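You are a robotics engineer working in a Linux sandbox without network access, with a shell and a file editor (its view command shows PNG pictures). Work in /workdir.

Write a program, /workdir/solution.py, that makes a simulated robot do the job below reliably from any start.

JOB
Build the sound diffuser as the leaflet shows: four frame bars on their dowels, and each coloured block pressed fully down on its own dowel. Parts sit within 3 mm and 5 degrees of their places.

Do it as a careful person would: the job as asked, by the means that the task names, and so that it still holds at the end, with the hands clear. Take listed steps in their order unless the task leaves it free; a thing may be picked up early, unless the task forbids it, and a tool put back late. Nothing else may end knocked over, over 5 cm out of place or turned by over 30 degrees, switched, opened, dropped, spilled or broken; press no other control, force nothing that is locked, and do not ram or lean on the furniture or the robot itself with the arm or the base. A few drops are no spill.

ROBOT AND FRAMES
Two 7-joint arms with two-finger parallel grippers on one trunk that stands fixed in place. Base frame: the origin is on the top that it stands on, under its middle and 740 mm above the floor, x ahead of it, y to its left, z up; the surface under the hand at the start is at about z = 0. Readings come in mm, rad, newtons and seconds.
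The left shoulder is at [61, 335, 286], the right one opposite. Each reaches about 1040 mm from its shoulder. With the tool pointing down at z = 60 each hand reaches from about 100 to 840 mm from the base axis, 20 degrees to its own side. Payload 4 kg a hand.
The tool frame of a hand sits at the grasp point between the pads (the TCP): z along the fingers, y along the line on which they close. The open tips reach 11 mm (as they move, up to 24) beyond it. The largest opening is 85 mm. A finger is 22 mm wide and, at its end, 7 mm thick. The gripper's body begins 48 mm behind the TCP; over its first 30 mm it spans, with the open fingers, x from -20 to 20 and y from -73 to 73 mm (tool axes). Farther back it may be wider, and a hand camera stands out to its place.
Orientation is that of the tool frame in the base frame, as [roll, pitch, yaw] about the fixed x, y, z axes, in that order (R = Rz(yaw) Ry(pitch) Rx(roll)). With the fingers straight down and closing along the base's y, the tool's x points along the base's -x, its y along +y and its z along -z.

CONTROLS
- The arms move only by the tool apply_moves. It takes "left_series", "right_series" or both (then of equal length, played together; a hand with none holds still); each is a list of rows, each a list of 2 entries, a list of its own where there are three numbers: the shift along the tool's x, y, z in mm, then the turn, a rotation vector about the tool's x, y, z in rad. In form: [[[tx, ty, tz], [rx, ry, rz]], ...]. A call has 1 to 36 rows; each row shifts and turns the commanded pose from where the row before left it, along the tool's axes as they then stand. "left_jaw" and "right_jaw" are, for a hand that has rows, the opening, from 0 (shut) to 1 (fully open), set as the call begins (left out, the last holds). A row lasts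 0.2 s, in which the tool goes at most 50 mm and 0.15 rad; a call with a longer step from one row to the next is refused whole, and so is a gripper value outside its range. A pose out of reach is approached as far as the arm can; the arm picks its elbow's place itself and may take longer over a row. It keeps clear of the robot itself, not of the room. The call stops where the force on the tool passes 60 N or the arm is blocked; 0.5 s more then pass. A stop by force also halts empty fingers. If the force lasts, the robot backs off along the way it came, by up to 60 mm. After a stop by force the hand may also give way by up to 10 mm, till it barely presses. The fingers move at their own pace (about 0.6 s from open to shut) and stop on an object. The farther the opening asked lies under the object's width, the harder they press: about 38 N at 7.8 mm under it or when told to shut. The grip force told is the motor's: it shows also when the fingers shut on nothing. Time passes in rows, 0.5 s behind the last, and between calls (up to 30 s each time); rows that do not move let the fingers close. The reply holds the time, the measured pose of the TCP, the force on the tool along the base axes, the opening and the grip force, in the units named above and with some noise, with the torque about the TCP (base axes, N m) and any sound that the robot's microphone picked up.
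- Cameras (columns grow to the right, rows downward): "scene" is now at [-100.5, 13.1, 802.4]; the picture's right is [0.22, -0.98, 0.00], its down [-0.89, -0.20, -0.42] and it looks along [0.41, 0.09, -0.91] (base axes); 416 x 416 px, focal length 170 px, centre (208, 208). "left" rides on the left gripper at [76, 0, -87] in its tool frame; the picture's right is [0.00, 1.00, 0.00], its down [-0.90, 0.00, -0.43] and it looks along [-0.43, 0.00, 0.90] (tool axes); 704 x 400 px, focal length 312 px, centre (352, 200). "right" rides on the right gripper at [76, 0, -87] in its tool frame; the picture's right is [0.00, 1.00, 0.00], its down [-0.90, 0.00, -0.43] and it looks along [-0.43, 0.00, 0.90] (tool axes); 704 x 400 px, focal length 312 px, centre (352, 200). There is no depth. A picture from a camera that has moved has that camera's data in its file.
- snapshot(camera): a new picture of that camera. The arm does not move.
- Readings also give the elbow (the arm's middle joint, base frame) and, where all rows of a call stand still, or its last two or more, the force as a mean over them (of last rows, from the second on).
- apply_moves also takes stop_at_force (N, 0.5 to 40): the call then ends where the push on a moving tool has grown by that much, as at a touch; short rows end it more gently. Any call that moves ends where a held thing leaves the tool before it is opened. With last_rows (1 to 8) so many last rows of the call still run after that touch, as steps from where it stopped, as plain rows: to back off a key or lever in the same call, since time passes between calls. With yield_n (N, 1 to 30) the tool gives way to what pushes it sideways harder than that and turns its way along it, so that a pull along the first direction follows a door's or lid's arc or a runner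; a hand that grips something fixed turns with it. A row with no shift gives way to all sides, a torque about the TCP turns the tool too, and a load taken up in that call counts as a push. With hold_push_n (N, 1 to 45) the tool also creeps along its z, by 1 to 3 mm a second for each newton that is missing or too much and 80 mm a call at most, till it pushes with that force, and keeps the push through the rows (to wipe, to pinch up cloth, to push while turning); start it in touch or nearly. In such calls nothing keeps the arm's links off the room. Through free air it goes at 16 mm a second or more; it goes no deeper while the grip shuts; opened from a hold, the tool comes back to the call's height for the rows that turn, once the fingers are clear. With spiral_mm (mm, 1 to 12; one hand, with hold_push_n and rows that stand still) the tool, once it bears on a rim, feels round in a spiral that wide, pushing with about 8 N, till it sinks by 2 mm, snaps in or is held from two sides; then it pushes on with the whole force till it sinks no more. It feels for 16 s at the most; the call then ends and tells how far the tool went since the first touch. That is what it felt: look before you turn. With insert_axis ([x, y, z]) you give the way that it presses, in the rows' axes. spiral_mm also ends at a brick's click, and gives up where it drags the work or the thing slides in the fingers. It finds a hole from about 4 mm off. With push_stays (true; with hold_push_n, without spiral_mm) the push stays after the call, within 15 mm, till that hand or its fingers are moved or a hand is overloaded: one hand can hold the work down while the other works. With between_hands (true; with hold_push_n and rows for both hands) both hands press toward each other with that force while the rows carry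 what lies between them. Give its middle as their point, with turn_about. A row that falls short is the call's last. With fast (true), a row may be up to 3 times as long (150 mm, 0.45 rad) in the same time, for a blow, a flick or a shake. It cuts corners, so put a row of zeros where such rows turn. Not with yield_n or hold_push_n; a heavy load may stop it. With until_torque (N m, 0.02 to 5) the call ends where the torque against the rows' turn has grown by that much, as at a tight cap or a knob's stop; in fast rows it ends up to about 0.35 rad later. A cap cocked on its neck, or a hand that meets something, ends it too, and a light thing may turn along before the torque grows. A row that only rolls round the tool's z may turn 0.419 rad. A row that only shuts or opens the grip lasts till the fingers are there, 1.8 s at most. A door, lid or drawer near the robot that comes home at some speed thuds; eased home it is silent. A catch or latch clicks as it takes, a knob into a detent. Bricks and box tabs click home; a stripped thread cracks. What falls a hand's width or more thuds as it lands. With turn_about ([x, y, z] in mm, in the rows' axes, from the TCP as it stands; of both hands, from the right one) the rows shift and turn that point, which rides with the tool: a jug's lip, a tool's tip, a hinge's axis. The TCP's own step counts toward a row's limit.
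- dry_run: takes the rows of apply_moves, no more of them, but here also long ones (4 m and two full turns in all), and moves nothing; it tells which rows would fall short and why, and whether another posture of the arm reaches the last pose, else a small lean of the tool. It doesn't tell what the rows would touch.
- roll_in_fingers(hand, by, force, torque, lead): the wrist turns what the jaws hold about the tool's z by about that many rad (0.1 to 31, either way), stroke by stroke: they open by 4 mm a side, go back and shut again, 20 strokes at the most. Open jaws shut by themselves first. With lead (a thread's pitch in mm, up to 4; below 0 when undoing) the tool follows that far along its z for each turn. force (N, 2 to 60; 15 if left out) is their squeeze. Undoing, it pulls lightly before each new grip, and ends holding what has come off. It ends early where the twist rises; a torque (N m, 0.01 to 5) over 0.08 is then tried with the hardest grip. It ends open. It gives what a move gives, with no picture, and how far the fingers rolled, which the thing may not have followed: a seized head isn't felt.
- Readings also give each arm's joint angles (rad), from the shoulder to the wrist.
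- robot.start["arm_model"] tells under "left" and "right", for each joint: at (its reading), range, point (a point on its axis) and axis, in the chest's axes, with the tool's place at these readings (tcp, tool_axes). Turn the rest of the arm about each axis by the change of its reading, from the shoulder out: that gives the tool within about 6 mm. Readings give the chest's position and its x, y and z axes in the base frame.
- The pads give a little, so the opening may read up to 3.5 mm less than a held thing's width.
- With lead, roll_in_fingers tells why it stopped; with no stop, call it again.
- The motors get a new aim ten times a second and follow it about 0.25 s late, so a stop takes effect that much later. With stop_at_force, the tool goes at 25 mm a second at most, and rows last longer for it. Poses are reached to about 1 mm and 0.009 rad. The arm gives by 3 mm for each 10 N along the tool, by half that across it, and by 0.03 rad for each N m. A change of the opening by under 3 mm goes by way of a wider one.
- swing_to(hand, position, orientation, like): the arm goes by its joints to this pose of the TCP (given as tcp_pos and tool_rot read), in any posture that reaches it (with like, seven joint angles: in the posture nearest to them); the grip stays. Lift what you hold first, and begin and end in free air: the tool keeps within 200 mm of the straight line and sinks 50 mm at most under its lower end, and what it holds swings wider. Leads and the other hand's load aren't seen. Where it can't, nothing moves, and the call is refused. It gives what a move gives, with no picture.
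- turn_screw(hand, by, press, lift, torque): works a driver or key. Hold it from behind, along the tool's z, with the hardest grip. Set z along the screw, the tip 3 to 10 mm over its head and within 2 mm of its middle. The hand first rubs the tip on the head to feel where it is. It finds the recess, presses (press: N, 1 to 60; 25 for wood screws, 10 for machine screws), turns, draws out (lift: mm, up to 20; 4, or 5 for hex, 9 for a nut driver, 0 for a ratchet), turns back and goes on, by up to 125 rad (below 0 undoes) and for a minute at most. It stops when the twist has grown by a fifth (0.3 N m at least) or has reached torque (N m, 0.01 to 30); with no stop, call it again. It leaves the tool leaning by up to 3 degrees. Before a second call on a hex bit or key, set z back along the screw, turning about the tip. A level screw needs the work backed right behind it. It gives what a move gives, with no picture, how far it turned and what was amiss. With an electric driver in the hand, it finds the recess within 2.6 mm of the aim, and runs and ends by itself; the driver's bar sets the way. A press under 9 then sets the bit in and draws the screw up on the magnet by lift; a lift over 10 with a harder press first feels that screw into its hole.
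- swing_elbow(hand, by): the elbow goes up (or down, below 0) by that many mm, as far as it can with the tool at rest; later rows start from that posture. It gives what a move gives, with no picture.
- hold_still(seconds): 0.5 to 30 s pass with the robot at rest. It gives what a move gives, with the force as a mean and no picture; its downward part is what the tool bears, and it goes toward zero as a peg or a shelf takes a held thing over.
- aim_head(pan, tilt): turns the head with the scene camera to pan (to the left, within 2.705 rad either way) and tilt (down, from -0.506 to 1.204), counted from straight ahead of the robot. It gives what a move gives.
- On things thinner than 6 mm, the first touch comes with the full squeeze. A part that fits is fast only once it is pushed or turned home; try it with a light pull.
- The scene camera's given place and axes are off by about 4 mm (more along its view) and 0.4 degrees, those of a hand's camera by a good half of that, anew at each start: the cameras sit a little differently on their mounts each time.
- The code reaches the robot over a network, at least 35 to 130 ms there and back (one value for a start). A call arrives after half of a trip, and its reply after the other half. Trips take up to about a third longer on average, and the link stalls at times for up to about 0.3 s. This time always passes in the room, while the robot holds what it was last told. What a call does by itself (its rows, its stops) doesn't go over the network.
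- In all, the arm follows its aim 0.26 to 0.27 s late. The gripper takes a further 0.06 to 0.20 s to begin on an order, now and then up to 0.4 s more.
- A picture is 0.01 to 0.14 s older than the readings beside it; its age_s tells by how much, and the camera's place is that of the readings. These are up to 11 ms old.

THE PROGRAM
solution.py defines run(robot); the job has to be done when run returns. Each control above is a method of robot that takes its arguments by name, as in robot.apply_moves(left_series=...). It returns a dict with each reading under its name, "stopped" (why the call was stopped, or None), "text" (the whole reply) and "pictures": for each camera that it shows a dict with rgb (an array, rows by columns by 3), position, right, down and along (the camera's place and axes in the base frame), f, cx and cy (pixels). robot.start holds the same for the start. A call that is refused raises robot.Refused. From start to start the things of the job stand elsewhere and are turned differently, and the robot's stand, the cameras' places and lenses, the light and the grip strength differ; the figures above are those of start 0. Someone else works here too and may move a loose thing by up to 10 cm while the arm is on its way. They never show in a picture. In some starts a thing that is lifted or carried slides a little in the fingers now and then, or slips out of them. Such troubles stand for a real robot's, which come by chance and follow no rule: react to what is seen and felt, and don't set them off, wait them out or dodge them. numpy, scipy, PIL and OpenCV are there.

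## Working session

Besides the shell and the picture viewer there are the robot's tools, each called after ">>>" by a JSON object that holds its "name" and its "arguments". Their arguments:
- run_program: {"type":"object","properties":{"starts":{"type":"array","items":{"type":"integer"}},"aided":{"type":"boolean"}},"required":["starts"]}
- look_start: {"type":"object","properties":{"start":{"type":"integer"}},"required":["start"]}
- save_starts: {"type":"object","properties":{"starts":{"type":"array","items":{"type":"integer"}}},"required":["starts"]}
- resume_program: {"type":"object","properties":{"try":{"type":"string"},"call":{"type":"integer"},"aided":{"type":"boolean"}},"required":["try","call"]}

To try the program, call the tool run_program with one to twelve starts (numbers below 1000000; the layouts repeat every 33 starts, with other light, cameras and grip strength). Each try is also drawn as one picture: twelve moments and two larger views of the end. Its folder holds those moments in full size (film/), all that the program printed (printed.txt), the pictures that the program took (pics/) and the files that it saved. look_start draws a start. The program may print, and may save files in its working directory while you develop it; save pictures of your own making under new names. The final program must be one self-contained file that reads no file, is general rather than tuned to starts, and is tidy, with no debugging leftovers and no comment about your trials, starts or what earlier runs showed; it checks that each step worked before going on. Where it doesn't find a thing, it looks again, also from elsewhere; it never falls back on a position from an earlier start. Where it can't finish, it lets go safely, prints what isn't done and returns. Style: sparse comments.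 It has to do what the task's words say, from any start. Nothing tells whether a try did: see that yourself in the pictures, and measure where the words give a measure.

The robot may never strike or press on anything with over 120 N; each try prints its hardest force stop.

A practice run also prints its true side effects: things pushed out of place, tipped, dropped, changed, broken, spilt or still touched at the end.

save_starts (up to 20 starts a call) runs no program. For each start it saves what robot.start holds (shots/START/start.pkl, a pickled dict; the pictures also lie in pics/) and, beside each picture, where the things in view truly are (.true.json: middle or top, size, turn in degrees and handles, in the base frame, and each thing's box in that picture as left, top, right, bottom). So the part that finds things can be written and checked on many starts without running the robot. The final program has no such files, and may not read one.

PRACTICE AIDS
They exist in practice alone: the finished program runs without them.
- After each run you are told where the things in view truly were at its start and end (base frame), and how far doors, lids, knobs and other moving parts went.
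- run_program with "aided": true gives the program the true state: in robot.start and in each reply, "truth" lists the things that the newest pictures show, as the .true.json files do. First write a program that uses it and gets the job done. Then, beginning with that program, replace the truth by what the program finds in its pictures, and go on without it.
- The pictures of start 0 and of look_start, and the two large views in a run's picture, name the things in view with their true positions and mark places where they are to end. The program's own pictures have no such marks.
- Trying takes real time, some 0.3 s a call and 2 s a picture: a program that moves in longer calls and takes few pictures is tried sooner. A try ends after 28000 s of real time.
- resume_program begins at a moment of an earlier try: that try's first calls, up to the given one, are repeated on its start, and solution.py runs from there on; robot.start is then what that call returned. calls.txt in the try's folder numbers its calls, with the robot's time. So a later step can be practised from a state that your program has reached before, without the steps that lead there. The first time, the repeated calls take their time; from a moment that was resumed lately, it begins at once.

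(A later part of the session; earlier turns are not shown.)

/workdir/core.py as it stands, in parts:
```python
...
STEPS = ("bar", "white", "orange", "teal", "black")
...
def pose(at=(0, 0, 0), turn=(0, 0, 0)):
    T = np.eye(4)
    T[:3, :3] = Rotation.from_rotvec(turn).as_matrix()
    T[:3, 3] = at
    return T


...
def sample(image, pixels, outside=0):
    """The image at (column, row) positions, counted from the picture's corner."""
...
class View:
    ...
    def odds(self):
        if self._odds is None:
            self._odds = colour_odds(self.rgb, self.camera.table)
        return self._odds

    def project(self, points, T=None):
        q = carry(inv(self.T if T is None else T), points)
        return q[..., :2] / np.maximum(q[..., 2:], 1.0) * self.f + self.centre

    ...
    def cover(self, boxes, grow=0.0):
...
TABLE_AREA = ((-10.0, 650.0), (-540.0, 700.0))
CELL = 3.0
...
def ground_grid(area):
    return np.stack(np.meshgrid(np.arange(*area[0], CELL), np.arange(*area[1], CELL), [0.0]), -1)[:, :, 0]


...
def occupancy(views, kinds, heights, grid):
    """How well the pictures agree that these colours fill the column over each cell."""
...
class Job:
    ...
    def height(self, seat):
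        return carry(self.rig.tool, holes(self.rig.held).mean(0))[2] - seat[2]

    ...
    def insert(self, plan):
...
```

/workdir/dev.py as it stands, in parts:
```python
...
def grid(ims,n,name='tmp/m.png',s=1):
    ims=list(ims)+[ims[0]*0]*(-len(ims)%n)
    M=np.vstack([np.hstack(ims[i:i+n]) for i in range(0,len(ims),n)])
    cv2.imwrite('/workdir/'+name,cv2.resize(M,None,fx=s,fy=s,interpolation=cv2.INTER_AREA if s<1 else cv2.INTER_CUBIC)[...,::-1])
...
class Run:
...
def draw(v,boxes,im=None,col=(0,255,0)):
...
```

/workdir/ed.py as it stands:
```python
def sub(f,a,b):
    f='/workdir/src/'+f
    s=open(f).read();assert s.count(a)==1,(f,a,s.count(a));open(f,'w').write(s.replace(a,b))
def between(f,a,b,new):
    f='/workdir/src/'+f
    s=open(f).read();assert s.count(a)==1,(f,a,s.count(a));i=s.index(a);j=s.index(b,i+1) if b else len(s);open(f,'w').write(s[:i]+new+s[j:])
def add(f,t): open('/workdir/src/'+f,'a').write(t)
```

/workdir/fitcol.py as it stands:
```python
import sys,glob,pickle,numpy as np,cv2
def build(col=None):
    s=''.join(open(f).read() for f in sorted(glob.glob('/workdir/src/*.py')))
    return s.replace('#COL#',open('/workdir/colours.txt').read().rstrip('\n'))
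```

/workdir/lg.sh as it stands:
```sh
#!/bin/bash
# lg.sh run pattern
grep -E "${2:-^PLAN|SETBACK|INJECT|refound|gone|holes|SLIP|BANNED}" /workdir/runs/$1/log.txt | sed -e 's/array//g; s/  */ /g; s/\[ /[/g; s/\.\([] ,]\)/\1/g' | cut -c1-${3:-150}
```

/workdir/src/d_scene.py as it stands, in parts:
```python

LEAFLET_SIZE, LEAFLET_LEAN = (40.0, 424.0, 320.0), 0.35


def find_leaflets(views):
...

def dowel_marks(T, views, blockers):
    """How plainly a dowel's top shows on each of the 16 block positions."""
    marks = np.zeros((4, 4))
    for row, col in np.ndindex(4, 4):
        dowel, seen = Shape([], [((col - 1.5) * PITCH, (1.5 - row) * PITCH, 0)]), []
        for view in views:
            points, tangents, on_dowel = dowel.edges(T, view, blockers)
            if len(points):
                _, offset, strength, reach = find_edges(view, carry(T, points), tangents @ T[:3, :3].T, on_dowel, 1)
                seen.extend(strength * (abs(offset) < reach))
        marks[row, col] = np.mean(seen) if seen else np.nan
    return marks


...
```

View /workdir/runs/016_start19/film.png

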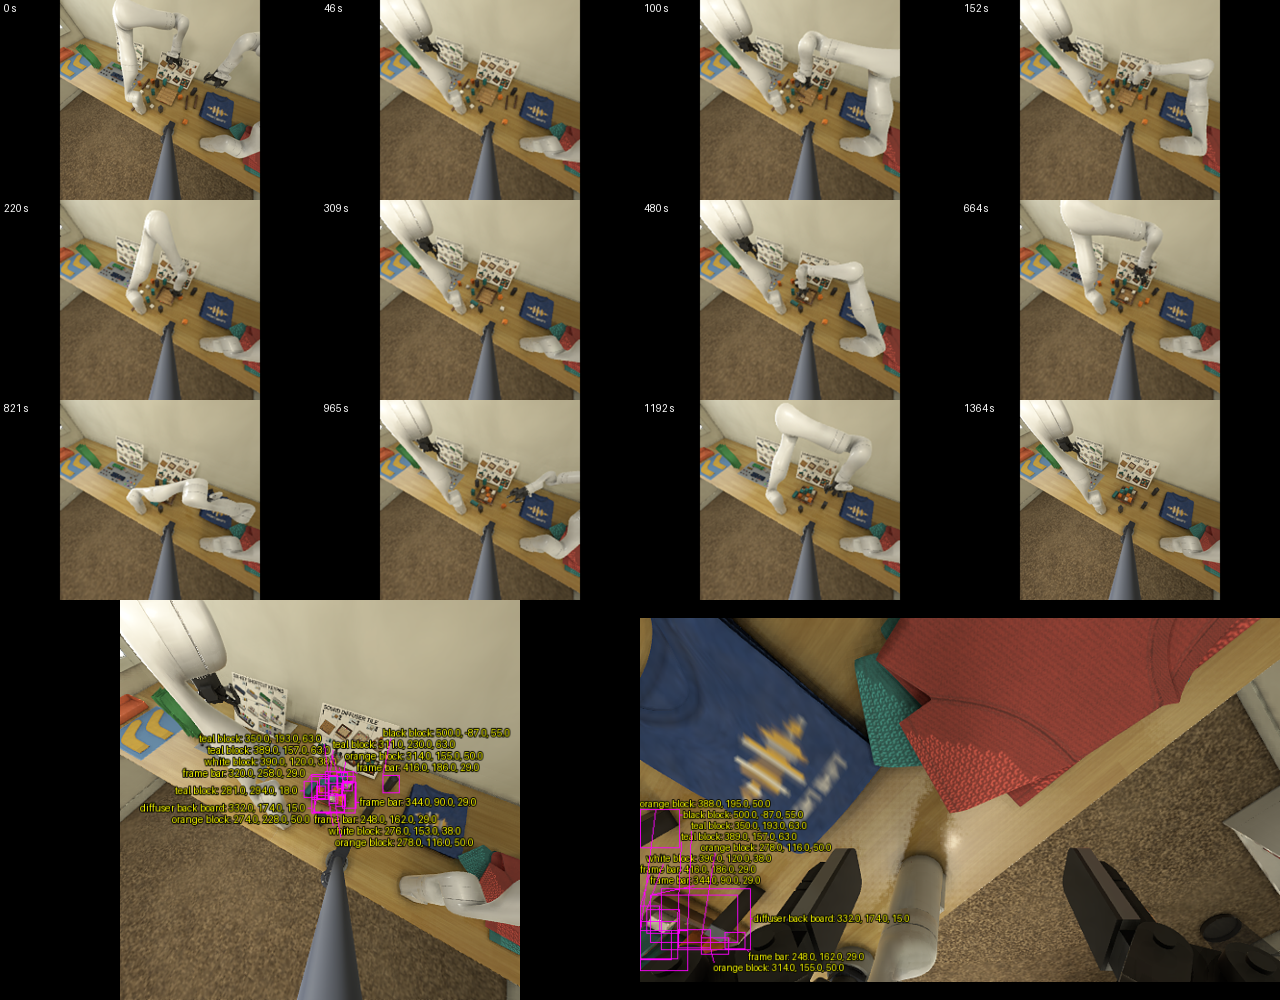

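```bash
cd /workdir && ./lg.sh 016_start19 '' 140 | head -90
```

```text
PLAN bar right [418 -139 9] 2 [248 162 29] 0.8 (-3.02, 0.0) (-1.54, -0.0) [-13 0 22.99] 16.0 
 held [0.19 0.66 6.48] [0.01 0.01 -0.67] 0.65 0.68 SLIP
SETBACK the bar part has slid too far in the fingers
INJECT 14 15 [246.72 174.83 290 ]
SETBACK the bar part slipped out
refound [('bar', ([312, 261, 30]), ([-0.26, 0.96, 0.12]), 0.83)] {'bar': 1}
 holes bar [0.12 -0.96 0.96 -0.12] [0.04 0 0.04 0.04] [0 3.11 0 0 ]
 holes bar [0.12 -0.96 0.96 -0.12] [0.04 0 0.04 0 ] [0 5.28 0 1.66]
 holes bar [0.12 -0.96 0.96 -0.12] [0.01 0 0.04 0 ] [1.01 7.57 0 1.65]
PLAN bar right [312 262 31] 0 [416 186 29] 1.6 (-1.85, 0.04) (-1.54, 0.3) [-1.18 0 24.31] 16.0 
PLAN bar right [363 -53 9] 1 [320 258 29] 1.2 (-2.9, 0.0) (-3.11, -0.0) [0 0 22.99] 16.0 
PLAN bar left [366 476 9] 3 [344 90 29] 2.4 (3.14, 0.0) (-3.11, -0.0) [0 0 22.99] 16.0 
PLAN white left [233 447 18] None [262 -34 18] 0.7 (3.11, -0.3) (-3.14, -0.3) [2.07 0 20.4 ] 16.0 
PLAN teal right [177 326 42] None [373 -115 42] 0.9 (2.45, -0.15) (1.57, -0.15) [4.18 0 36.65] 16.0 
SETBACK the teal part slipped out
refound [('teal', ([183, 251, 18]), ([-1, 0, 0]), 0.94)] {'teal': 1}
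 holes teal [0 -0] [0.04 0.04] [0 0]
 holes teal [0 -0] [0.01 0.04] [0.65 0 ]
PLAN bar left [84 410 9] None [373 -115 9] 7.3 (3.03, -0.6) (0.79, -0.6) [-51.39 0 62 ] 16.0 
 held [0.46 -0.45 3.15] [0.01 2.22 0.05] 0.84 0.98 SLIP
PLAN bar left [373 -117 9] 2 [248 163 29] 1.6 (0.78, -0.15) (1.6, -0.15) [13.45 0 21.75] 16.0 
PLAN white left [332 424 18] 5 [351 231 38] 0.5 (-2.91, -0.15) (1.6, -0.15) [1.05 0 19.88] 16.0 
PLAN white left [263 -35 18] 6 [278 154 38] 0.5 (1.57, -0.15) (-3.11, -0.15) [1.05 -0 19.88] 16.0 
PLAN white right [139 254 18] 4 [390 120 38] 4.5 (2.9, -0.3) (0.03, -0.3) [3.25 0 28.22] 16.0 
INJECT 19 38 [319.95 191.87 275 ]
SETBACK the white part slipped out
refound [('white', ([286, 204, 37]), ([0.01, -0 , -1 ]), 0.81)] {'white': 1}
 holes white [-1 0.01 -0.01 0 -0 1 ] [1.28 0.04 0.04 0.02 0.04 0.04] [2.37 0 0 0.22 0 0 ]
PLAN white right [286 204 37] None [262 -34 18] 0.9 (-2.15, -0.14) (3.14, -0.15) [1.64 0 27.84] 16.0 
PLAN white right [265 -34 18] None [373 -118 18] 6.6 (3.14, -0.8) (-0.79, 0.77) [7.89 -0 27.88] 16.0 
 held [-0.96 0.95 -0.08] [-0.1 -1.37 0.23] 0.82 1.0 SLIP
PLAN white right [373 -118 18] None [373 -118 18] 7.0 (-0.78, -0.8) (-0.79, 0.77) [8.25 0 28.22] 16.0 
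PLAN white right [374 -118 18] 4 [390 120 37] 1.6 (-2.34, 0.0) (-3.11, -0.0) [0 0 27.21] 16.0 
PLAN orange right [373 33 30] 7 [387 194 50] 0.0 (-0.9, 0.0) (-3.11, -0.0) [0 0 23.71] 16.0 
INJECT 8 23 [382.71 85.33 275 ]
SETBACK the orange part slipped out
gone black [490.68 -73.25 55 ] 0.32
refound [('black', ([500, -88, 55]), ([0, 0, 1]), 0.91), ('orange', ([374, -50, 18]), ([-1, -0, 0]), 0.81)] {'orange': 1, 'black': 1}
 holes orange [0 -0] [0.04 0.04] [0 0]
 holes orange [0 -0] [0.01 0.04] [0.68 0 ]
 holes black [1 -1] [0.04 0.01] [0 0.83]
PLAN orange left [146 -104 30] 7 [387 195 50] 0.4 (1.65, 0.0) (1.6, -0.0) [0 0 23.71] 16.0 
SETBACK the orange part slipped out
refound [('orange', ([299, 1, 30]), ([0, 0, 1]), 0.94)] {'orange': 1}
 holes orange [1 -1] [0.04 0.01] [0 1.2]
PLAN orange left [424 412 30] 7 [389 194 50] 0.0 (1.21, 0.0) (-1.54, -0.0) [0 0 23.71] 16.0 
PLAN orange left [321 535 30] 9 [275 229 50] 0.2 (2.47, -0.15) (-3.11, -0.15) [2.32 0 24.29] 16.0 
INJECT 1 18 [321.74 535.25 235.76]
SETBACK the orange part slipped out
refound [('orange', ([334, 320, 18]), ([-1, 0, 0]), 0.9)] {'orange': 1}
 holes orange [0 -0] [0.04 0.01] [0 0.43]
 holes orange [0 -0] [0.38 0.01] [0.61 0.43]
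PLAN orange left [299 1 30] 8 [314 153 50] 0.1 (1.62, 0.0) (-3.11, -0.0) [0 0 23.71] 16.0 
PLAN orange left [374 -54 18] None [364 -124 30] 3.9 (0.01, -0.8) (-2.36, 0.77) [2.51 0 14.65] 16.0 
SETBACK the orange part slipped out
refound [('orange', ([220, -144, 18]), ([-1, -0, 0]), 0.94)] {'orange': 1}
 holes orange [0 -0] [0.04 0.01] [0 0.46]
 holes orange [0 -0] [0.04 0.01] [0 1.08]
PLAN orange left [220 -144 18] None [373 -127 30] 3.8 (-2.69, -0.8) (-2.36, 0.77) [2.51 0 14.65] 16.0 
 held [3.74 0.22 6.77] [0 3.89 0 ] 0.74 0.97 SLIP
PLAN orange left [373 -127 30] 10 [279 116 50] 0.2 (2.37, 0.0) (1.6, -0.0) [0 0 23.71] 16.0 
 held [-1.02 -0.03 10.89] [-0.26 -2.11 -0.06] 0.57 1.0 SLIP
PLAN orange left [334 320 18] None [289 -34 18] 6.0 (-2.92, -0.0) (1.57, -0.0) [0 0 23.57] 8.0 
INJECT 3 25 [349.85 320.77 275 ]
SETBACK the orange part slipped out
refound [('orange', ([358, 302, 18]), ([-1, 0, 0]), 0.86)] {'orange': 1}
 holes orange [0 -0] [0.04 0.04] [0 0]
 holes orange [0 -0] [0.04 0.01] [0 0.61]
PLAN orange right [358 301 18] None [289 -34 18] 3.0 (-1.67, 0.15) (-0.79, 0.15) [11.73 0 22.32] 16.0 
PLAN orange right [290 -35 18] None [289 -34 30] 5.8 (2.36, 0.6) (2.36, -0.97) [6.49 0 28.74] 16.0 
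PLAN orange right [290 -34 30] 9 [275 228 50] 0.0 (-2.36, 0.0) (0.03, -0.0) [0 0 23.71] 16.0 
PLAN teal right [468 69 42] 11 [389 157 62] 0.0 (-0.18, 0.0) (-1.54, -0.0) [0 0 36.21] 16.0 
PLAN teal left [475 272 42] 12 [350 193 62] 0.4 (1.39, 0.0) (-3.11, -0.0) [0 0 36.21] 16.0 
PLAN teal left [286 322 42] 13 [313 229 62] 0.8 (-2.65, -0.15) (-3.11, -0.15) [4.18 -0 36.65] 16.0 
PLAN teal right [184 251 18] None [358 -55 18] 0.8 (-1.64, 0.0) (1.57, -0.0) [0 0 11.71] 16.0 
SETBACK the teal part slipped out
refound [('teal', ([281, 294, 18]), ([-1, 0, 0]), 0.87)] {'teal': 1}
 holes teal [0 -0] [0.04 0.04] [0 0]
 holes teal [0 -0] [0.04 0.46] [0 0.6]
PLAN black left [404 337 55] None [289 -34 55] 0.4 (2.9, 0.0) (1.57, -0.0) [0 0 48.71] 16.0 
SETBACK no teal part can be taken
refound [] {}
SETBACK no teal part can be taken
refound [] {}
SETBACK no teal part can be taken
refound [] {}
SETBACK no teal part can be taken
refound [] {}
SETBACK no teal part can be taken
refound [] {}
```

```bash
cd /workdir && ./lg.sh 016_start18 '^PLAN|SETBACK|INJECT|refound|gone|holes|SLIP|BANNED|  part|pic' 140 | sed -n '18,75p'
```

```text
 pic 15
 part [-0.16 -0.64 0 ] 0.1 0.98
INJECT 6 19 [254.44 183.58 275 ]
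SETBACK the bar part slipped out
 pic 16
 pic 17
 pic 18
refound [('bar', ([269, 180, 9]), ([0, 0, 1]), 0.94)] {'bar': 1}
 holes bar [1 0 0 -1] [0.04 0.04 0.04 0 ] [0 0 0 3.72]
 pic 19
 holes bar [1 0 0 -1] [0.04 0.04 0.46 0 ] [0 0 1.09 5.34]
PLAN bar left [298 -254 9] 2 [241 -19 29] 1.2 (0.44, 0.0) (1.57, -0.0) [13 0 22.99] 16.0 
 pic 20
 part [-1 -1.4 0 ] 0.15 0.88
 pic 21
 part [0.65 -0.59 0 ] 0.19 0.93
 pic 22
 pic 23
 pic 24
PLAN bar left [450 336 9] 0 [409 -1 29] 1.3 (-2.76, 0.0) (1.57, -0.0) [0 0 22.99] 16.0 
 pic 25
 part [1.78 0.4 0 ] 0.1 0.83
 pic 26
 part [-3.14 -0.9 0 ] 0.06 0.96
 pic 27
 pic 28
 pic 29
PLAN bar right [286 -348 9] 1 [316 74 29] 2.1 (3.1, -0.3) (3.14, -0.3) [1.18 0 24.31] 16.0 
 pic 30
 part [-1.11 -0.51 0 ] 0.4 0.96
 pic 31
 part [0.74 -0.03 0 ] 0.09 0.95
 pic 32
 pic 33
 pic 34
PLAN bar right [269 180 9] None [205 284 84] 4.0 (-1.11, 0.45) (2.36, -1.12) [-1.74 -0 24.84] 16.0 
 pic 35
 part [0.38 -0.21 0 ] 0.18 0.96
 pic 36
 part [-1.28 0.07 0 ] 0.19 0.98
 pic 37
 pic 38
 part [2.99 -4.36 0 ] 0.6 0.93
PLAN bar left [208 280 84] None [421 -289 9] 7.4 (-2.37, -1.15) (-3.14, 0.42) [70.74 -0 54.9 ] 16.0 
 pic 39
 part [-3.88 4.49 0 ] 2.75 0.23
SETBACK the bar part is not where it was
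 pic 40
 pic 41
 pic 42
refound [] {}
PLAN bar left [204 283 84] None [337 -289 9] 8.8 (-2.32, -1.0) (2.36, 0.57) [65.21 0 64.37] 16.0 
 pic 43
 part [11.14 10.5 0 ] 0.24 0.47
 pic 44
 part [7.68 6.65 0 ] 0.16 0.6
SETBACK the fingers did not close on the bar part
 pic 45
```

```bash
cd /workdir && ./lg.sh 016_start18 '^PLAN|SETBACK|INJECT|refound|gone|holes|SLIP|BANNED|  part|pic|held' 140 | sed -n '82,125p'; cat > tmp/v.py <<'EOF'
import sys;sys.path.insert(0,'/workdir')
from dev import *
R=Run(sys.argv[1]);ims=[]
for i in map(int,sys.argv[3:]):
    v=R[i];im=draw(v,v.loose);im=draw(v,v.load,im,(255,0,255));cv2.putText(im,str(i),(5,25),0,.9,(255,255,0),2);ims.append(im)
grid(ims,2,s=float(sys.argv[2]))
EOF
python tmp/v.py 016_start18 0.9 38 39 40 43 44 45
```

```text
 pic 45
 pic 46
 pic 47
gone bar [224.56 297 84 ] 0.07
refound [('bar', ([204, 283, 83]), ([-1, -0, 0]), 0.66)] {'bar': 1}
 holes bar [0 0 -0 -0] [0.04 0 0.04 0 ] [0 1.06 0 1.3 ]
 pic 48
 holes bar [0 0 -0 -0] [0.04 0 0.08 0 ] [0 1.06 1.35 2.92]
PLAN bar right [204 283 84] None [262 245 84] 0.6 (-2.38, 0.15) (-2.36, 0.15) [-10.39 0 78.96] 16.0 
 pic 49
 part [-1.13 0.25 0 ] 1.27 0.76
 pic 50
 part [0.68 0.02 -0 ] 0.95 0.79
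 pic 51
 held [-0.08 -0.1 0.39] [-0.45 -0.02 -0.1 ] 1.0 1.0 
 pic 52
 part [1.64 -1.39 0 ] 0.11 0.65
PLAN bar left [264 244 84] None [421 -289 9] 7.7 (-2.35, -1.15) (-3.14, 0.42) [70.74 -0 54.9 ] 16.0 
 pic 53
 part [-3.75 -3.59 0 ] 0.21 0.0
SETBACK the bar part is not where it was
 pic 54
 pic 55
 pic 56
refound [] {}
PLAN bar left [263 243 84] None [436 383 9] 9.0 (-2.36, -1.0) (1.57, 0.57) [65.21 -0 64.37] 16.0 
 pic 57
 part [-4.24 -3.66 0 ] 0.06 0.63
 pic 58
 part [0.31 -0.12 0 ] 0.07 0.56
 pic 59
 held [0.37 -1.41 -1.08] [0.04 -0.01 -0.11] 0.98 0.98 
 pic 60
 part [-2.55 -0.21 0 ] 3.79 0.84
PLAN bar left [433 383 9] 3 [333 -95 29] 2.4 (-1.64, -0.3) (3.14, -0.3) [-11.24 0 28.16] 16.0 
 pic 61
 part [-1.28 -0.26 0 ] 0.26 0.74
 pic 62
 part [-0.36 -0.18 0 ] 0.19 0.61
 pic 63
 held [-2.73 -1.21 -8.34] [-0.22 6.26 0.03] 0.66 0.95 SLIP
SETBACK the bar part has slid too far in the fingers
 pic 64
 pic 65
```

View /workdir/tmp/m.png

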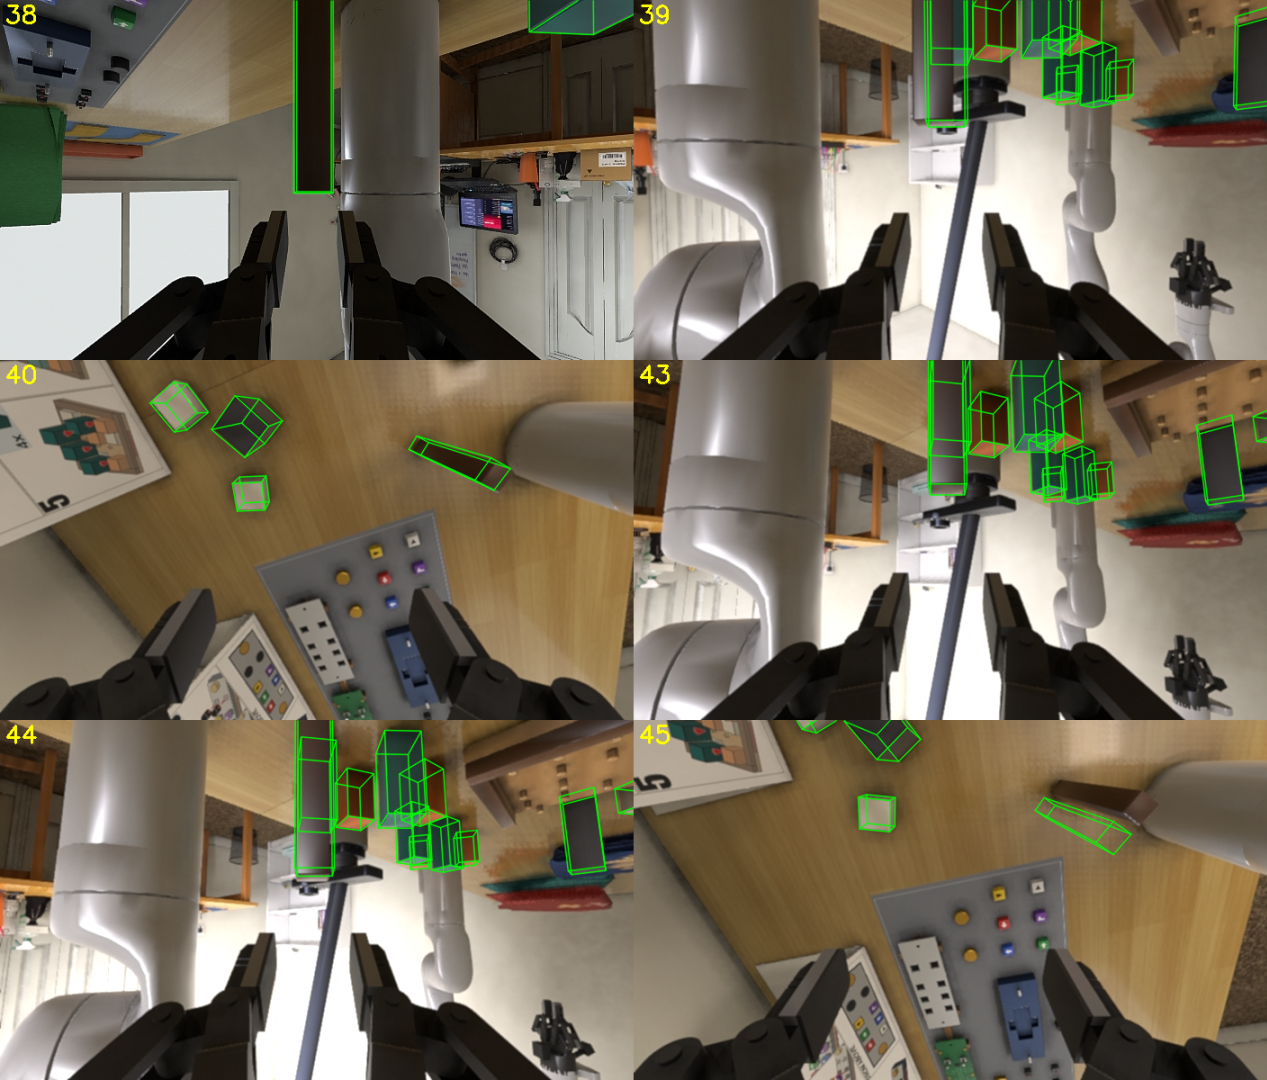

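```bash
cd /workdir && ./lg.sh 016_start18 '^PLAN|SETBACK|INJECT|refound|gone|holes|SLIP|BANNED|  part|pic|held' 140 | sed -n '123,150p'; grep -n -A14 'pic 62' runs/016_start18/log.txt | cut -c1-170;  python tmp/v.py 016_start18 0.9 60 61 62 63
```

```text
SETBACK the bar part has slid too far in the fingers
 pic 64
 pic 65
INJECT 18 19 [350.3 -94.03 290 ]
SETBACK the bar part slipped out
 pic 66
 pic 67
 pic 68
refound [('bar', ([314, -58, 32]), ([0.02, -0.55, 0.84]), 0.61)] {'bar': 1}
 holes bar [0.84 0.55 -0.55 -0.84] [0.04 0.04 0 0 ] [0 0 2.09 3.38]
PLAN black left [316 -154 55] None [280 -235 55] 0.0 (1.63, 0.0) (1.57, -0.0) [0 0 48.71] 16.0 
 pic 69
 part [0.74 0.87 0 ] 0.27 0.84
 pic 70
 part [0.57 -0.15 0 ] 0.09 0.98
 pic 71
 held [-0.51 -1.47 0.37] [0.1 0.01 -0.13] 1.0 1.0 
 pic 72
 part [-2.03 -0.04 0 ] 0.33 0.95
PLAN bar left [314 -58 32] 3 [334 -95 29] 7.5 (2.28, -0.03) (-0.0, -0.0) [-65 -0 22.99] 16.0 
 pic 73
 part [-0.21 0.79 0.22] 0.53 0.76
 pic 74
 part [-0.18 0.65 0.37] 0.55 0.96
 pic 75
 held [-0.42 -1.22 0.02] [-0.05 -0 -0.02] 1.0 1.0 
 pic 76
 held [-0.11 0.34 0.12] [0.01 -0.01 -0.23] 0.81 0.81 
307:    pic 62
308-  part [-0.36 -0.18  0.  ] 0.19 0.61
309-      mv 448.8 l [433.  401.4  68.6] e [ 0.9 -1.5 -1.8] [-0. -2.  3.] F [-0.1, -0.2, 0.6] w 33.7 q3 -0.11  
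310-      mv 450.8 l [433.  403.1  34.4] e [ 1.8 -1.7 -1.1] [-0. -2.  1.] F [0.4, -0.1, 0.3] w 33.7 q3 -0.11  
311-      mv 452.3 l [433.  403.1  34.4] e [ 1.6 -1.7 -1.2] [-2. -1.  3.] F [-0.6, -0.2, 0.3] w 17.9 q3 -0.11  
312-      mv 454.1 l [433.  403.1 175.4] e [-0.1  0.2  1.9] [-0. -2.  1.] F [-0.1, -0.1, -0.6] w 17.9 q3 -0.1  
313-      mv 459.4 l [352.1 -94.8 175.4] e [-1.   1.2  2.6] [-10.  -3.  -3.] F [0.7, -0.5, -0.4] w 17.9 q3 -0.58  
314-    pic 63
315-  held [-2.73 -1.21 -8.34] [-0.22  6.26  0.03] 0.66 0.95 SLIP
316-  board [-0.29  0.24 -0.82] 0.23 0.93 355
317-SETBACK the bar part has slid too far in the fingers
318-      mv 465.9 l [350.3 -94.  290. ] e [-1.9  1.   1.5] [-5. -5. -1.] F [0.5, 0.4, 0.0] w 17.9 q3 -1.17  
319-    pic 64
320-      mv 470.1 l [350.3 -94.  290. ] e [-1.5 -0.5  1.9] [-3. -1. -9.] F [0.2, 1.2, 0.0] w 17.9 q3 -0.77  
321-    pic 65
```

View /workdir/tmp/m.png

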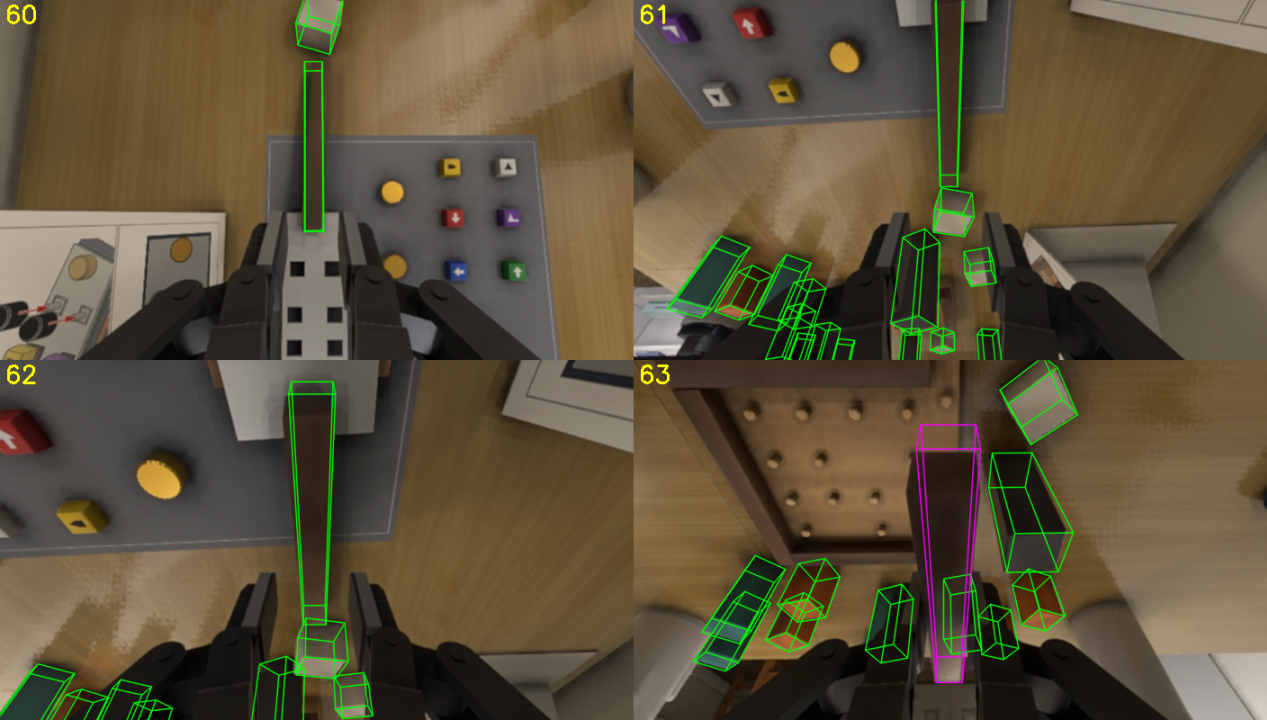

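```bash
cd /workdir && cat > tmp/b.py <<'EOF'
import sys;sys.path.insert(0,'/workdir')
from dev import *
ims=[]
for pat in sys.argv[1:]:
    R=Run(pat);V=[R[i] for i in range(14)];g=ground_grid(TABLE_AREA)
    o=occupancy(V,["table",*STEPS],(0,),g)
    c=np.array([np.where((sample(v.clear,v.project(g))>.99)[...,None],sample(v.image,v.project(g)),np.nan) for v in V])
    im=np.nan_to_num(np.nanmedian(c,0)).astype(np.uint8);im=cv2.resize(im,None,fx=1.5,fy=1.5)
    m=cv2.resize(np.float32(o),None,fx=1.5,fy=1.5)>.5
    im[m^cv2.erode(np.uint8(m),np.ones((3,3))).astype(bool)]=(0,255,0)
    ims.append(np.ascontiguousarray(im.transpose(1,0,2)[::-1,::-1]))
grid(ims,2)
EOF
python tmp/b.py 016_start18 016_start19 016_start16 016_start11 014_start7 014_start8 2>/dev/null
```

```text
(no output)
```

View /workdir/tmp/m.png

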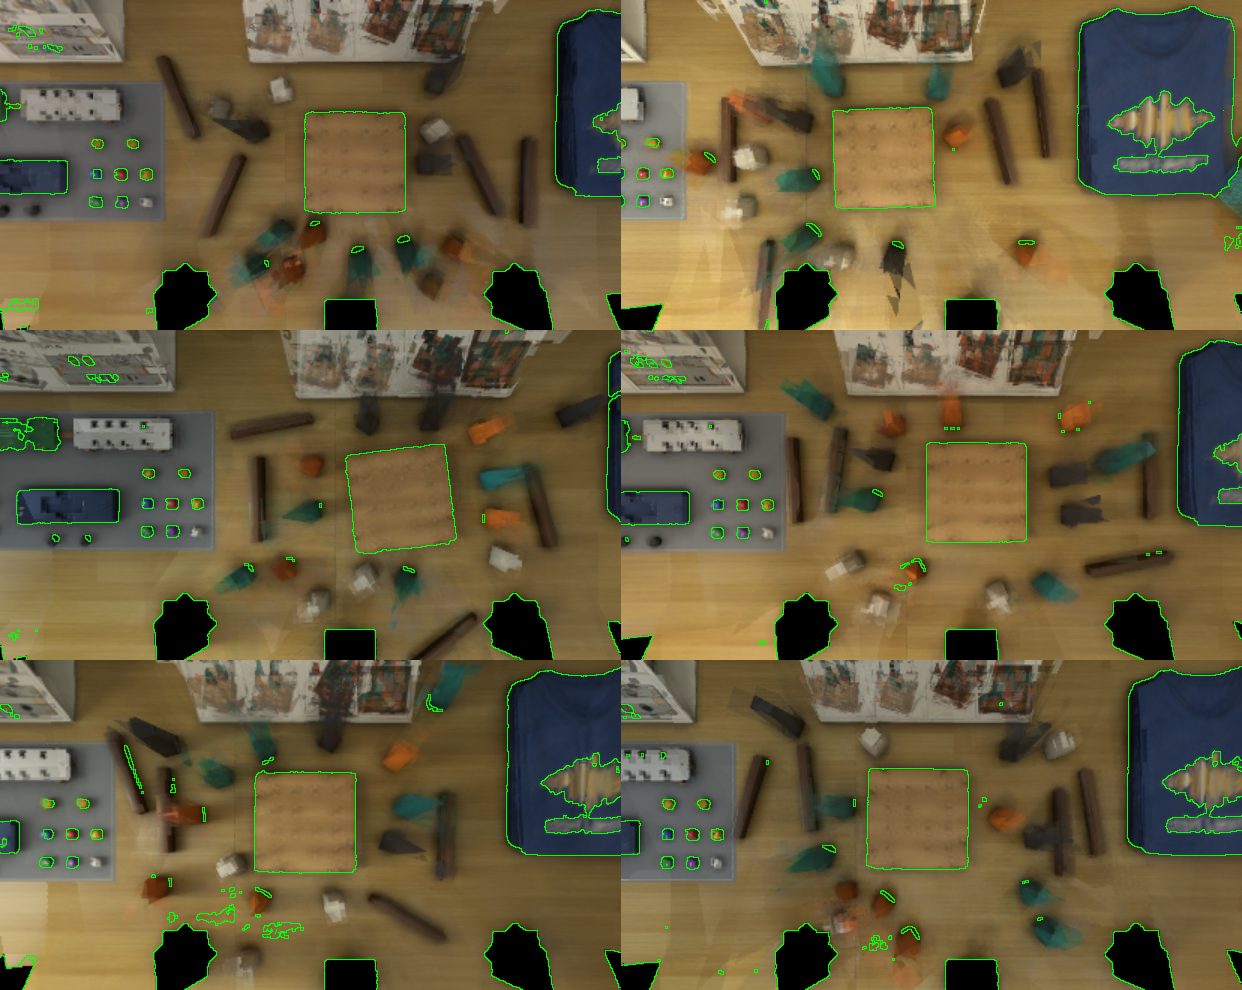

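```bash
cd /workdir && cat > tmp/e1.py <<'EOF'
import sys;sys.path.insert(0,'/workdir')
from ed import *
sub('d_scene.py','''def dowel_marks(''','''class Clutter(Box):
    """Whatever else lies on the table, taken to be of one height. As an obstacle it is shunned, not ruled out."""

    def __init__(self, views, known):
        super().__init__(pose(), (4000, 4000, 2 * CLUTTER_HEIGHT))
        grid, seen = ground_grid(TABLE_AREA), 0.3
        for view in views:
            shown = view.clear * (1 - view.cover(known, 3))
            seen = seen + sample(np.dstack([view.odds["table"] * shown, shown]), view.project(grid))
        covered = ndimage.binary_opening(seen[..., 0] < 0.25 * seen[..., 1], iterations=4)
        self.room = np.float32(CELL * ndimage.distance_transform_edt(~covered))

    def distance(self, points):
        across = sample(self.room, (points[..., :2] - np.min(TABLE_AREA, 1)) / CELL + 0.5)
        return np.maximum(across, points[..., 2] - CLUTTER_HEIGHT).clip(min=0)


def dowel_marks(''')
sub('d_scene.py','''LEAFLET_SIZE, LEAFLET_LEAN = (40.0, 424.0, 320.0), 0.35
''','''LEAFLET_SIZE, LEAFLET_LEAN = (40.0, 424.0, 320.0), 0.35
CLUTTER_HEIGHT = 45.0
''')
EOF
python tmp/e1.py
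cat > tmp/b.py <<'EOF'
import sys;sys.path.insert(0,'/workdir')
from dev import *
ims=[]
for pat in sys.argv[1:]:
    R=Run(pat);V=[R[i] for i in range(14)];g=ground_grid(TABLE_AREA)
    k=next(R[i] for i in range(14,40) if len(R[i].loose)>=18)
    o=Clutter(V,k.loose+k.built).distance(g)>1
    c=np.array([np.where((sample(v.clear,v.project(g))>.99)[...,None],sample(v.image,v.project(g)),np.nan) for v in V])
    im=np.nan_to_num(np.nanmedian(c,0)).astype(np.uint8);im=cv2.resize(im,None,fx=1.1,fy=1.1)
    m=cv2.resize(np.float32(o),None,fx=1.1,fy=1.1)>.5
    im[m^cv2.erode(np.uint8(m),np.ones((3,3))).astype(bool)]=(0,255,0)
    ims.append(np.ascontiguousarray(im.transpose(1,0,2)[::-1,::-1]))
grid(ims,3)
EOF
python tmp/b.py 016_start18 016_start19 016_start16 016_start11 014_start7 014_start2 014_start5 014_start6 014_start9 015_start14 013_start0 013_start1 2>&1 | grep -v -i warn | tail
```

```text
  im=np.nan_to_num(np.nanmedian(c,0)).astype(np.uint8);im=cv2.resize(im,None,fx=1.1,fy=1.1)
```

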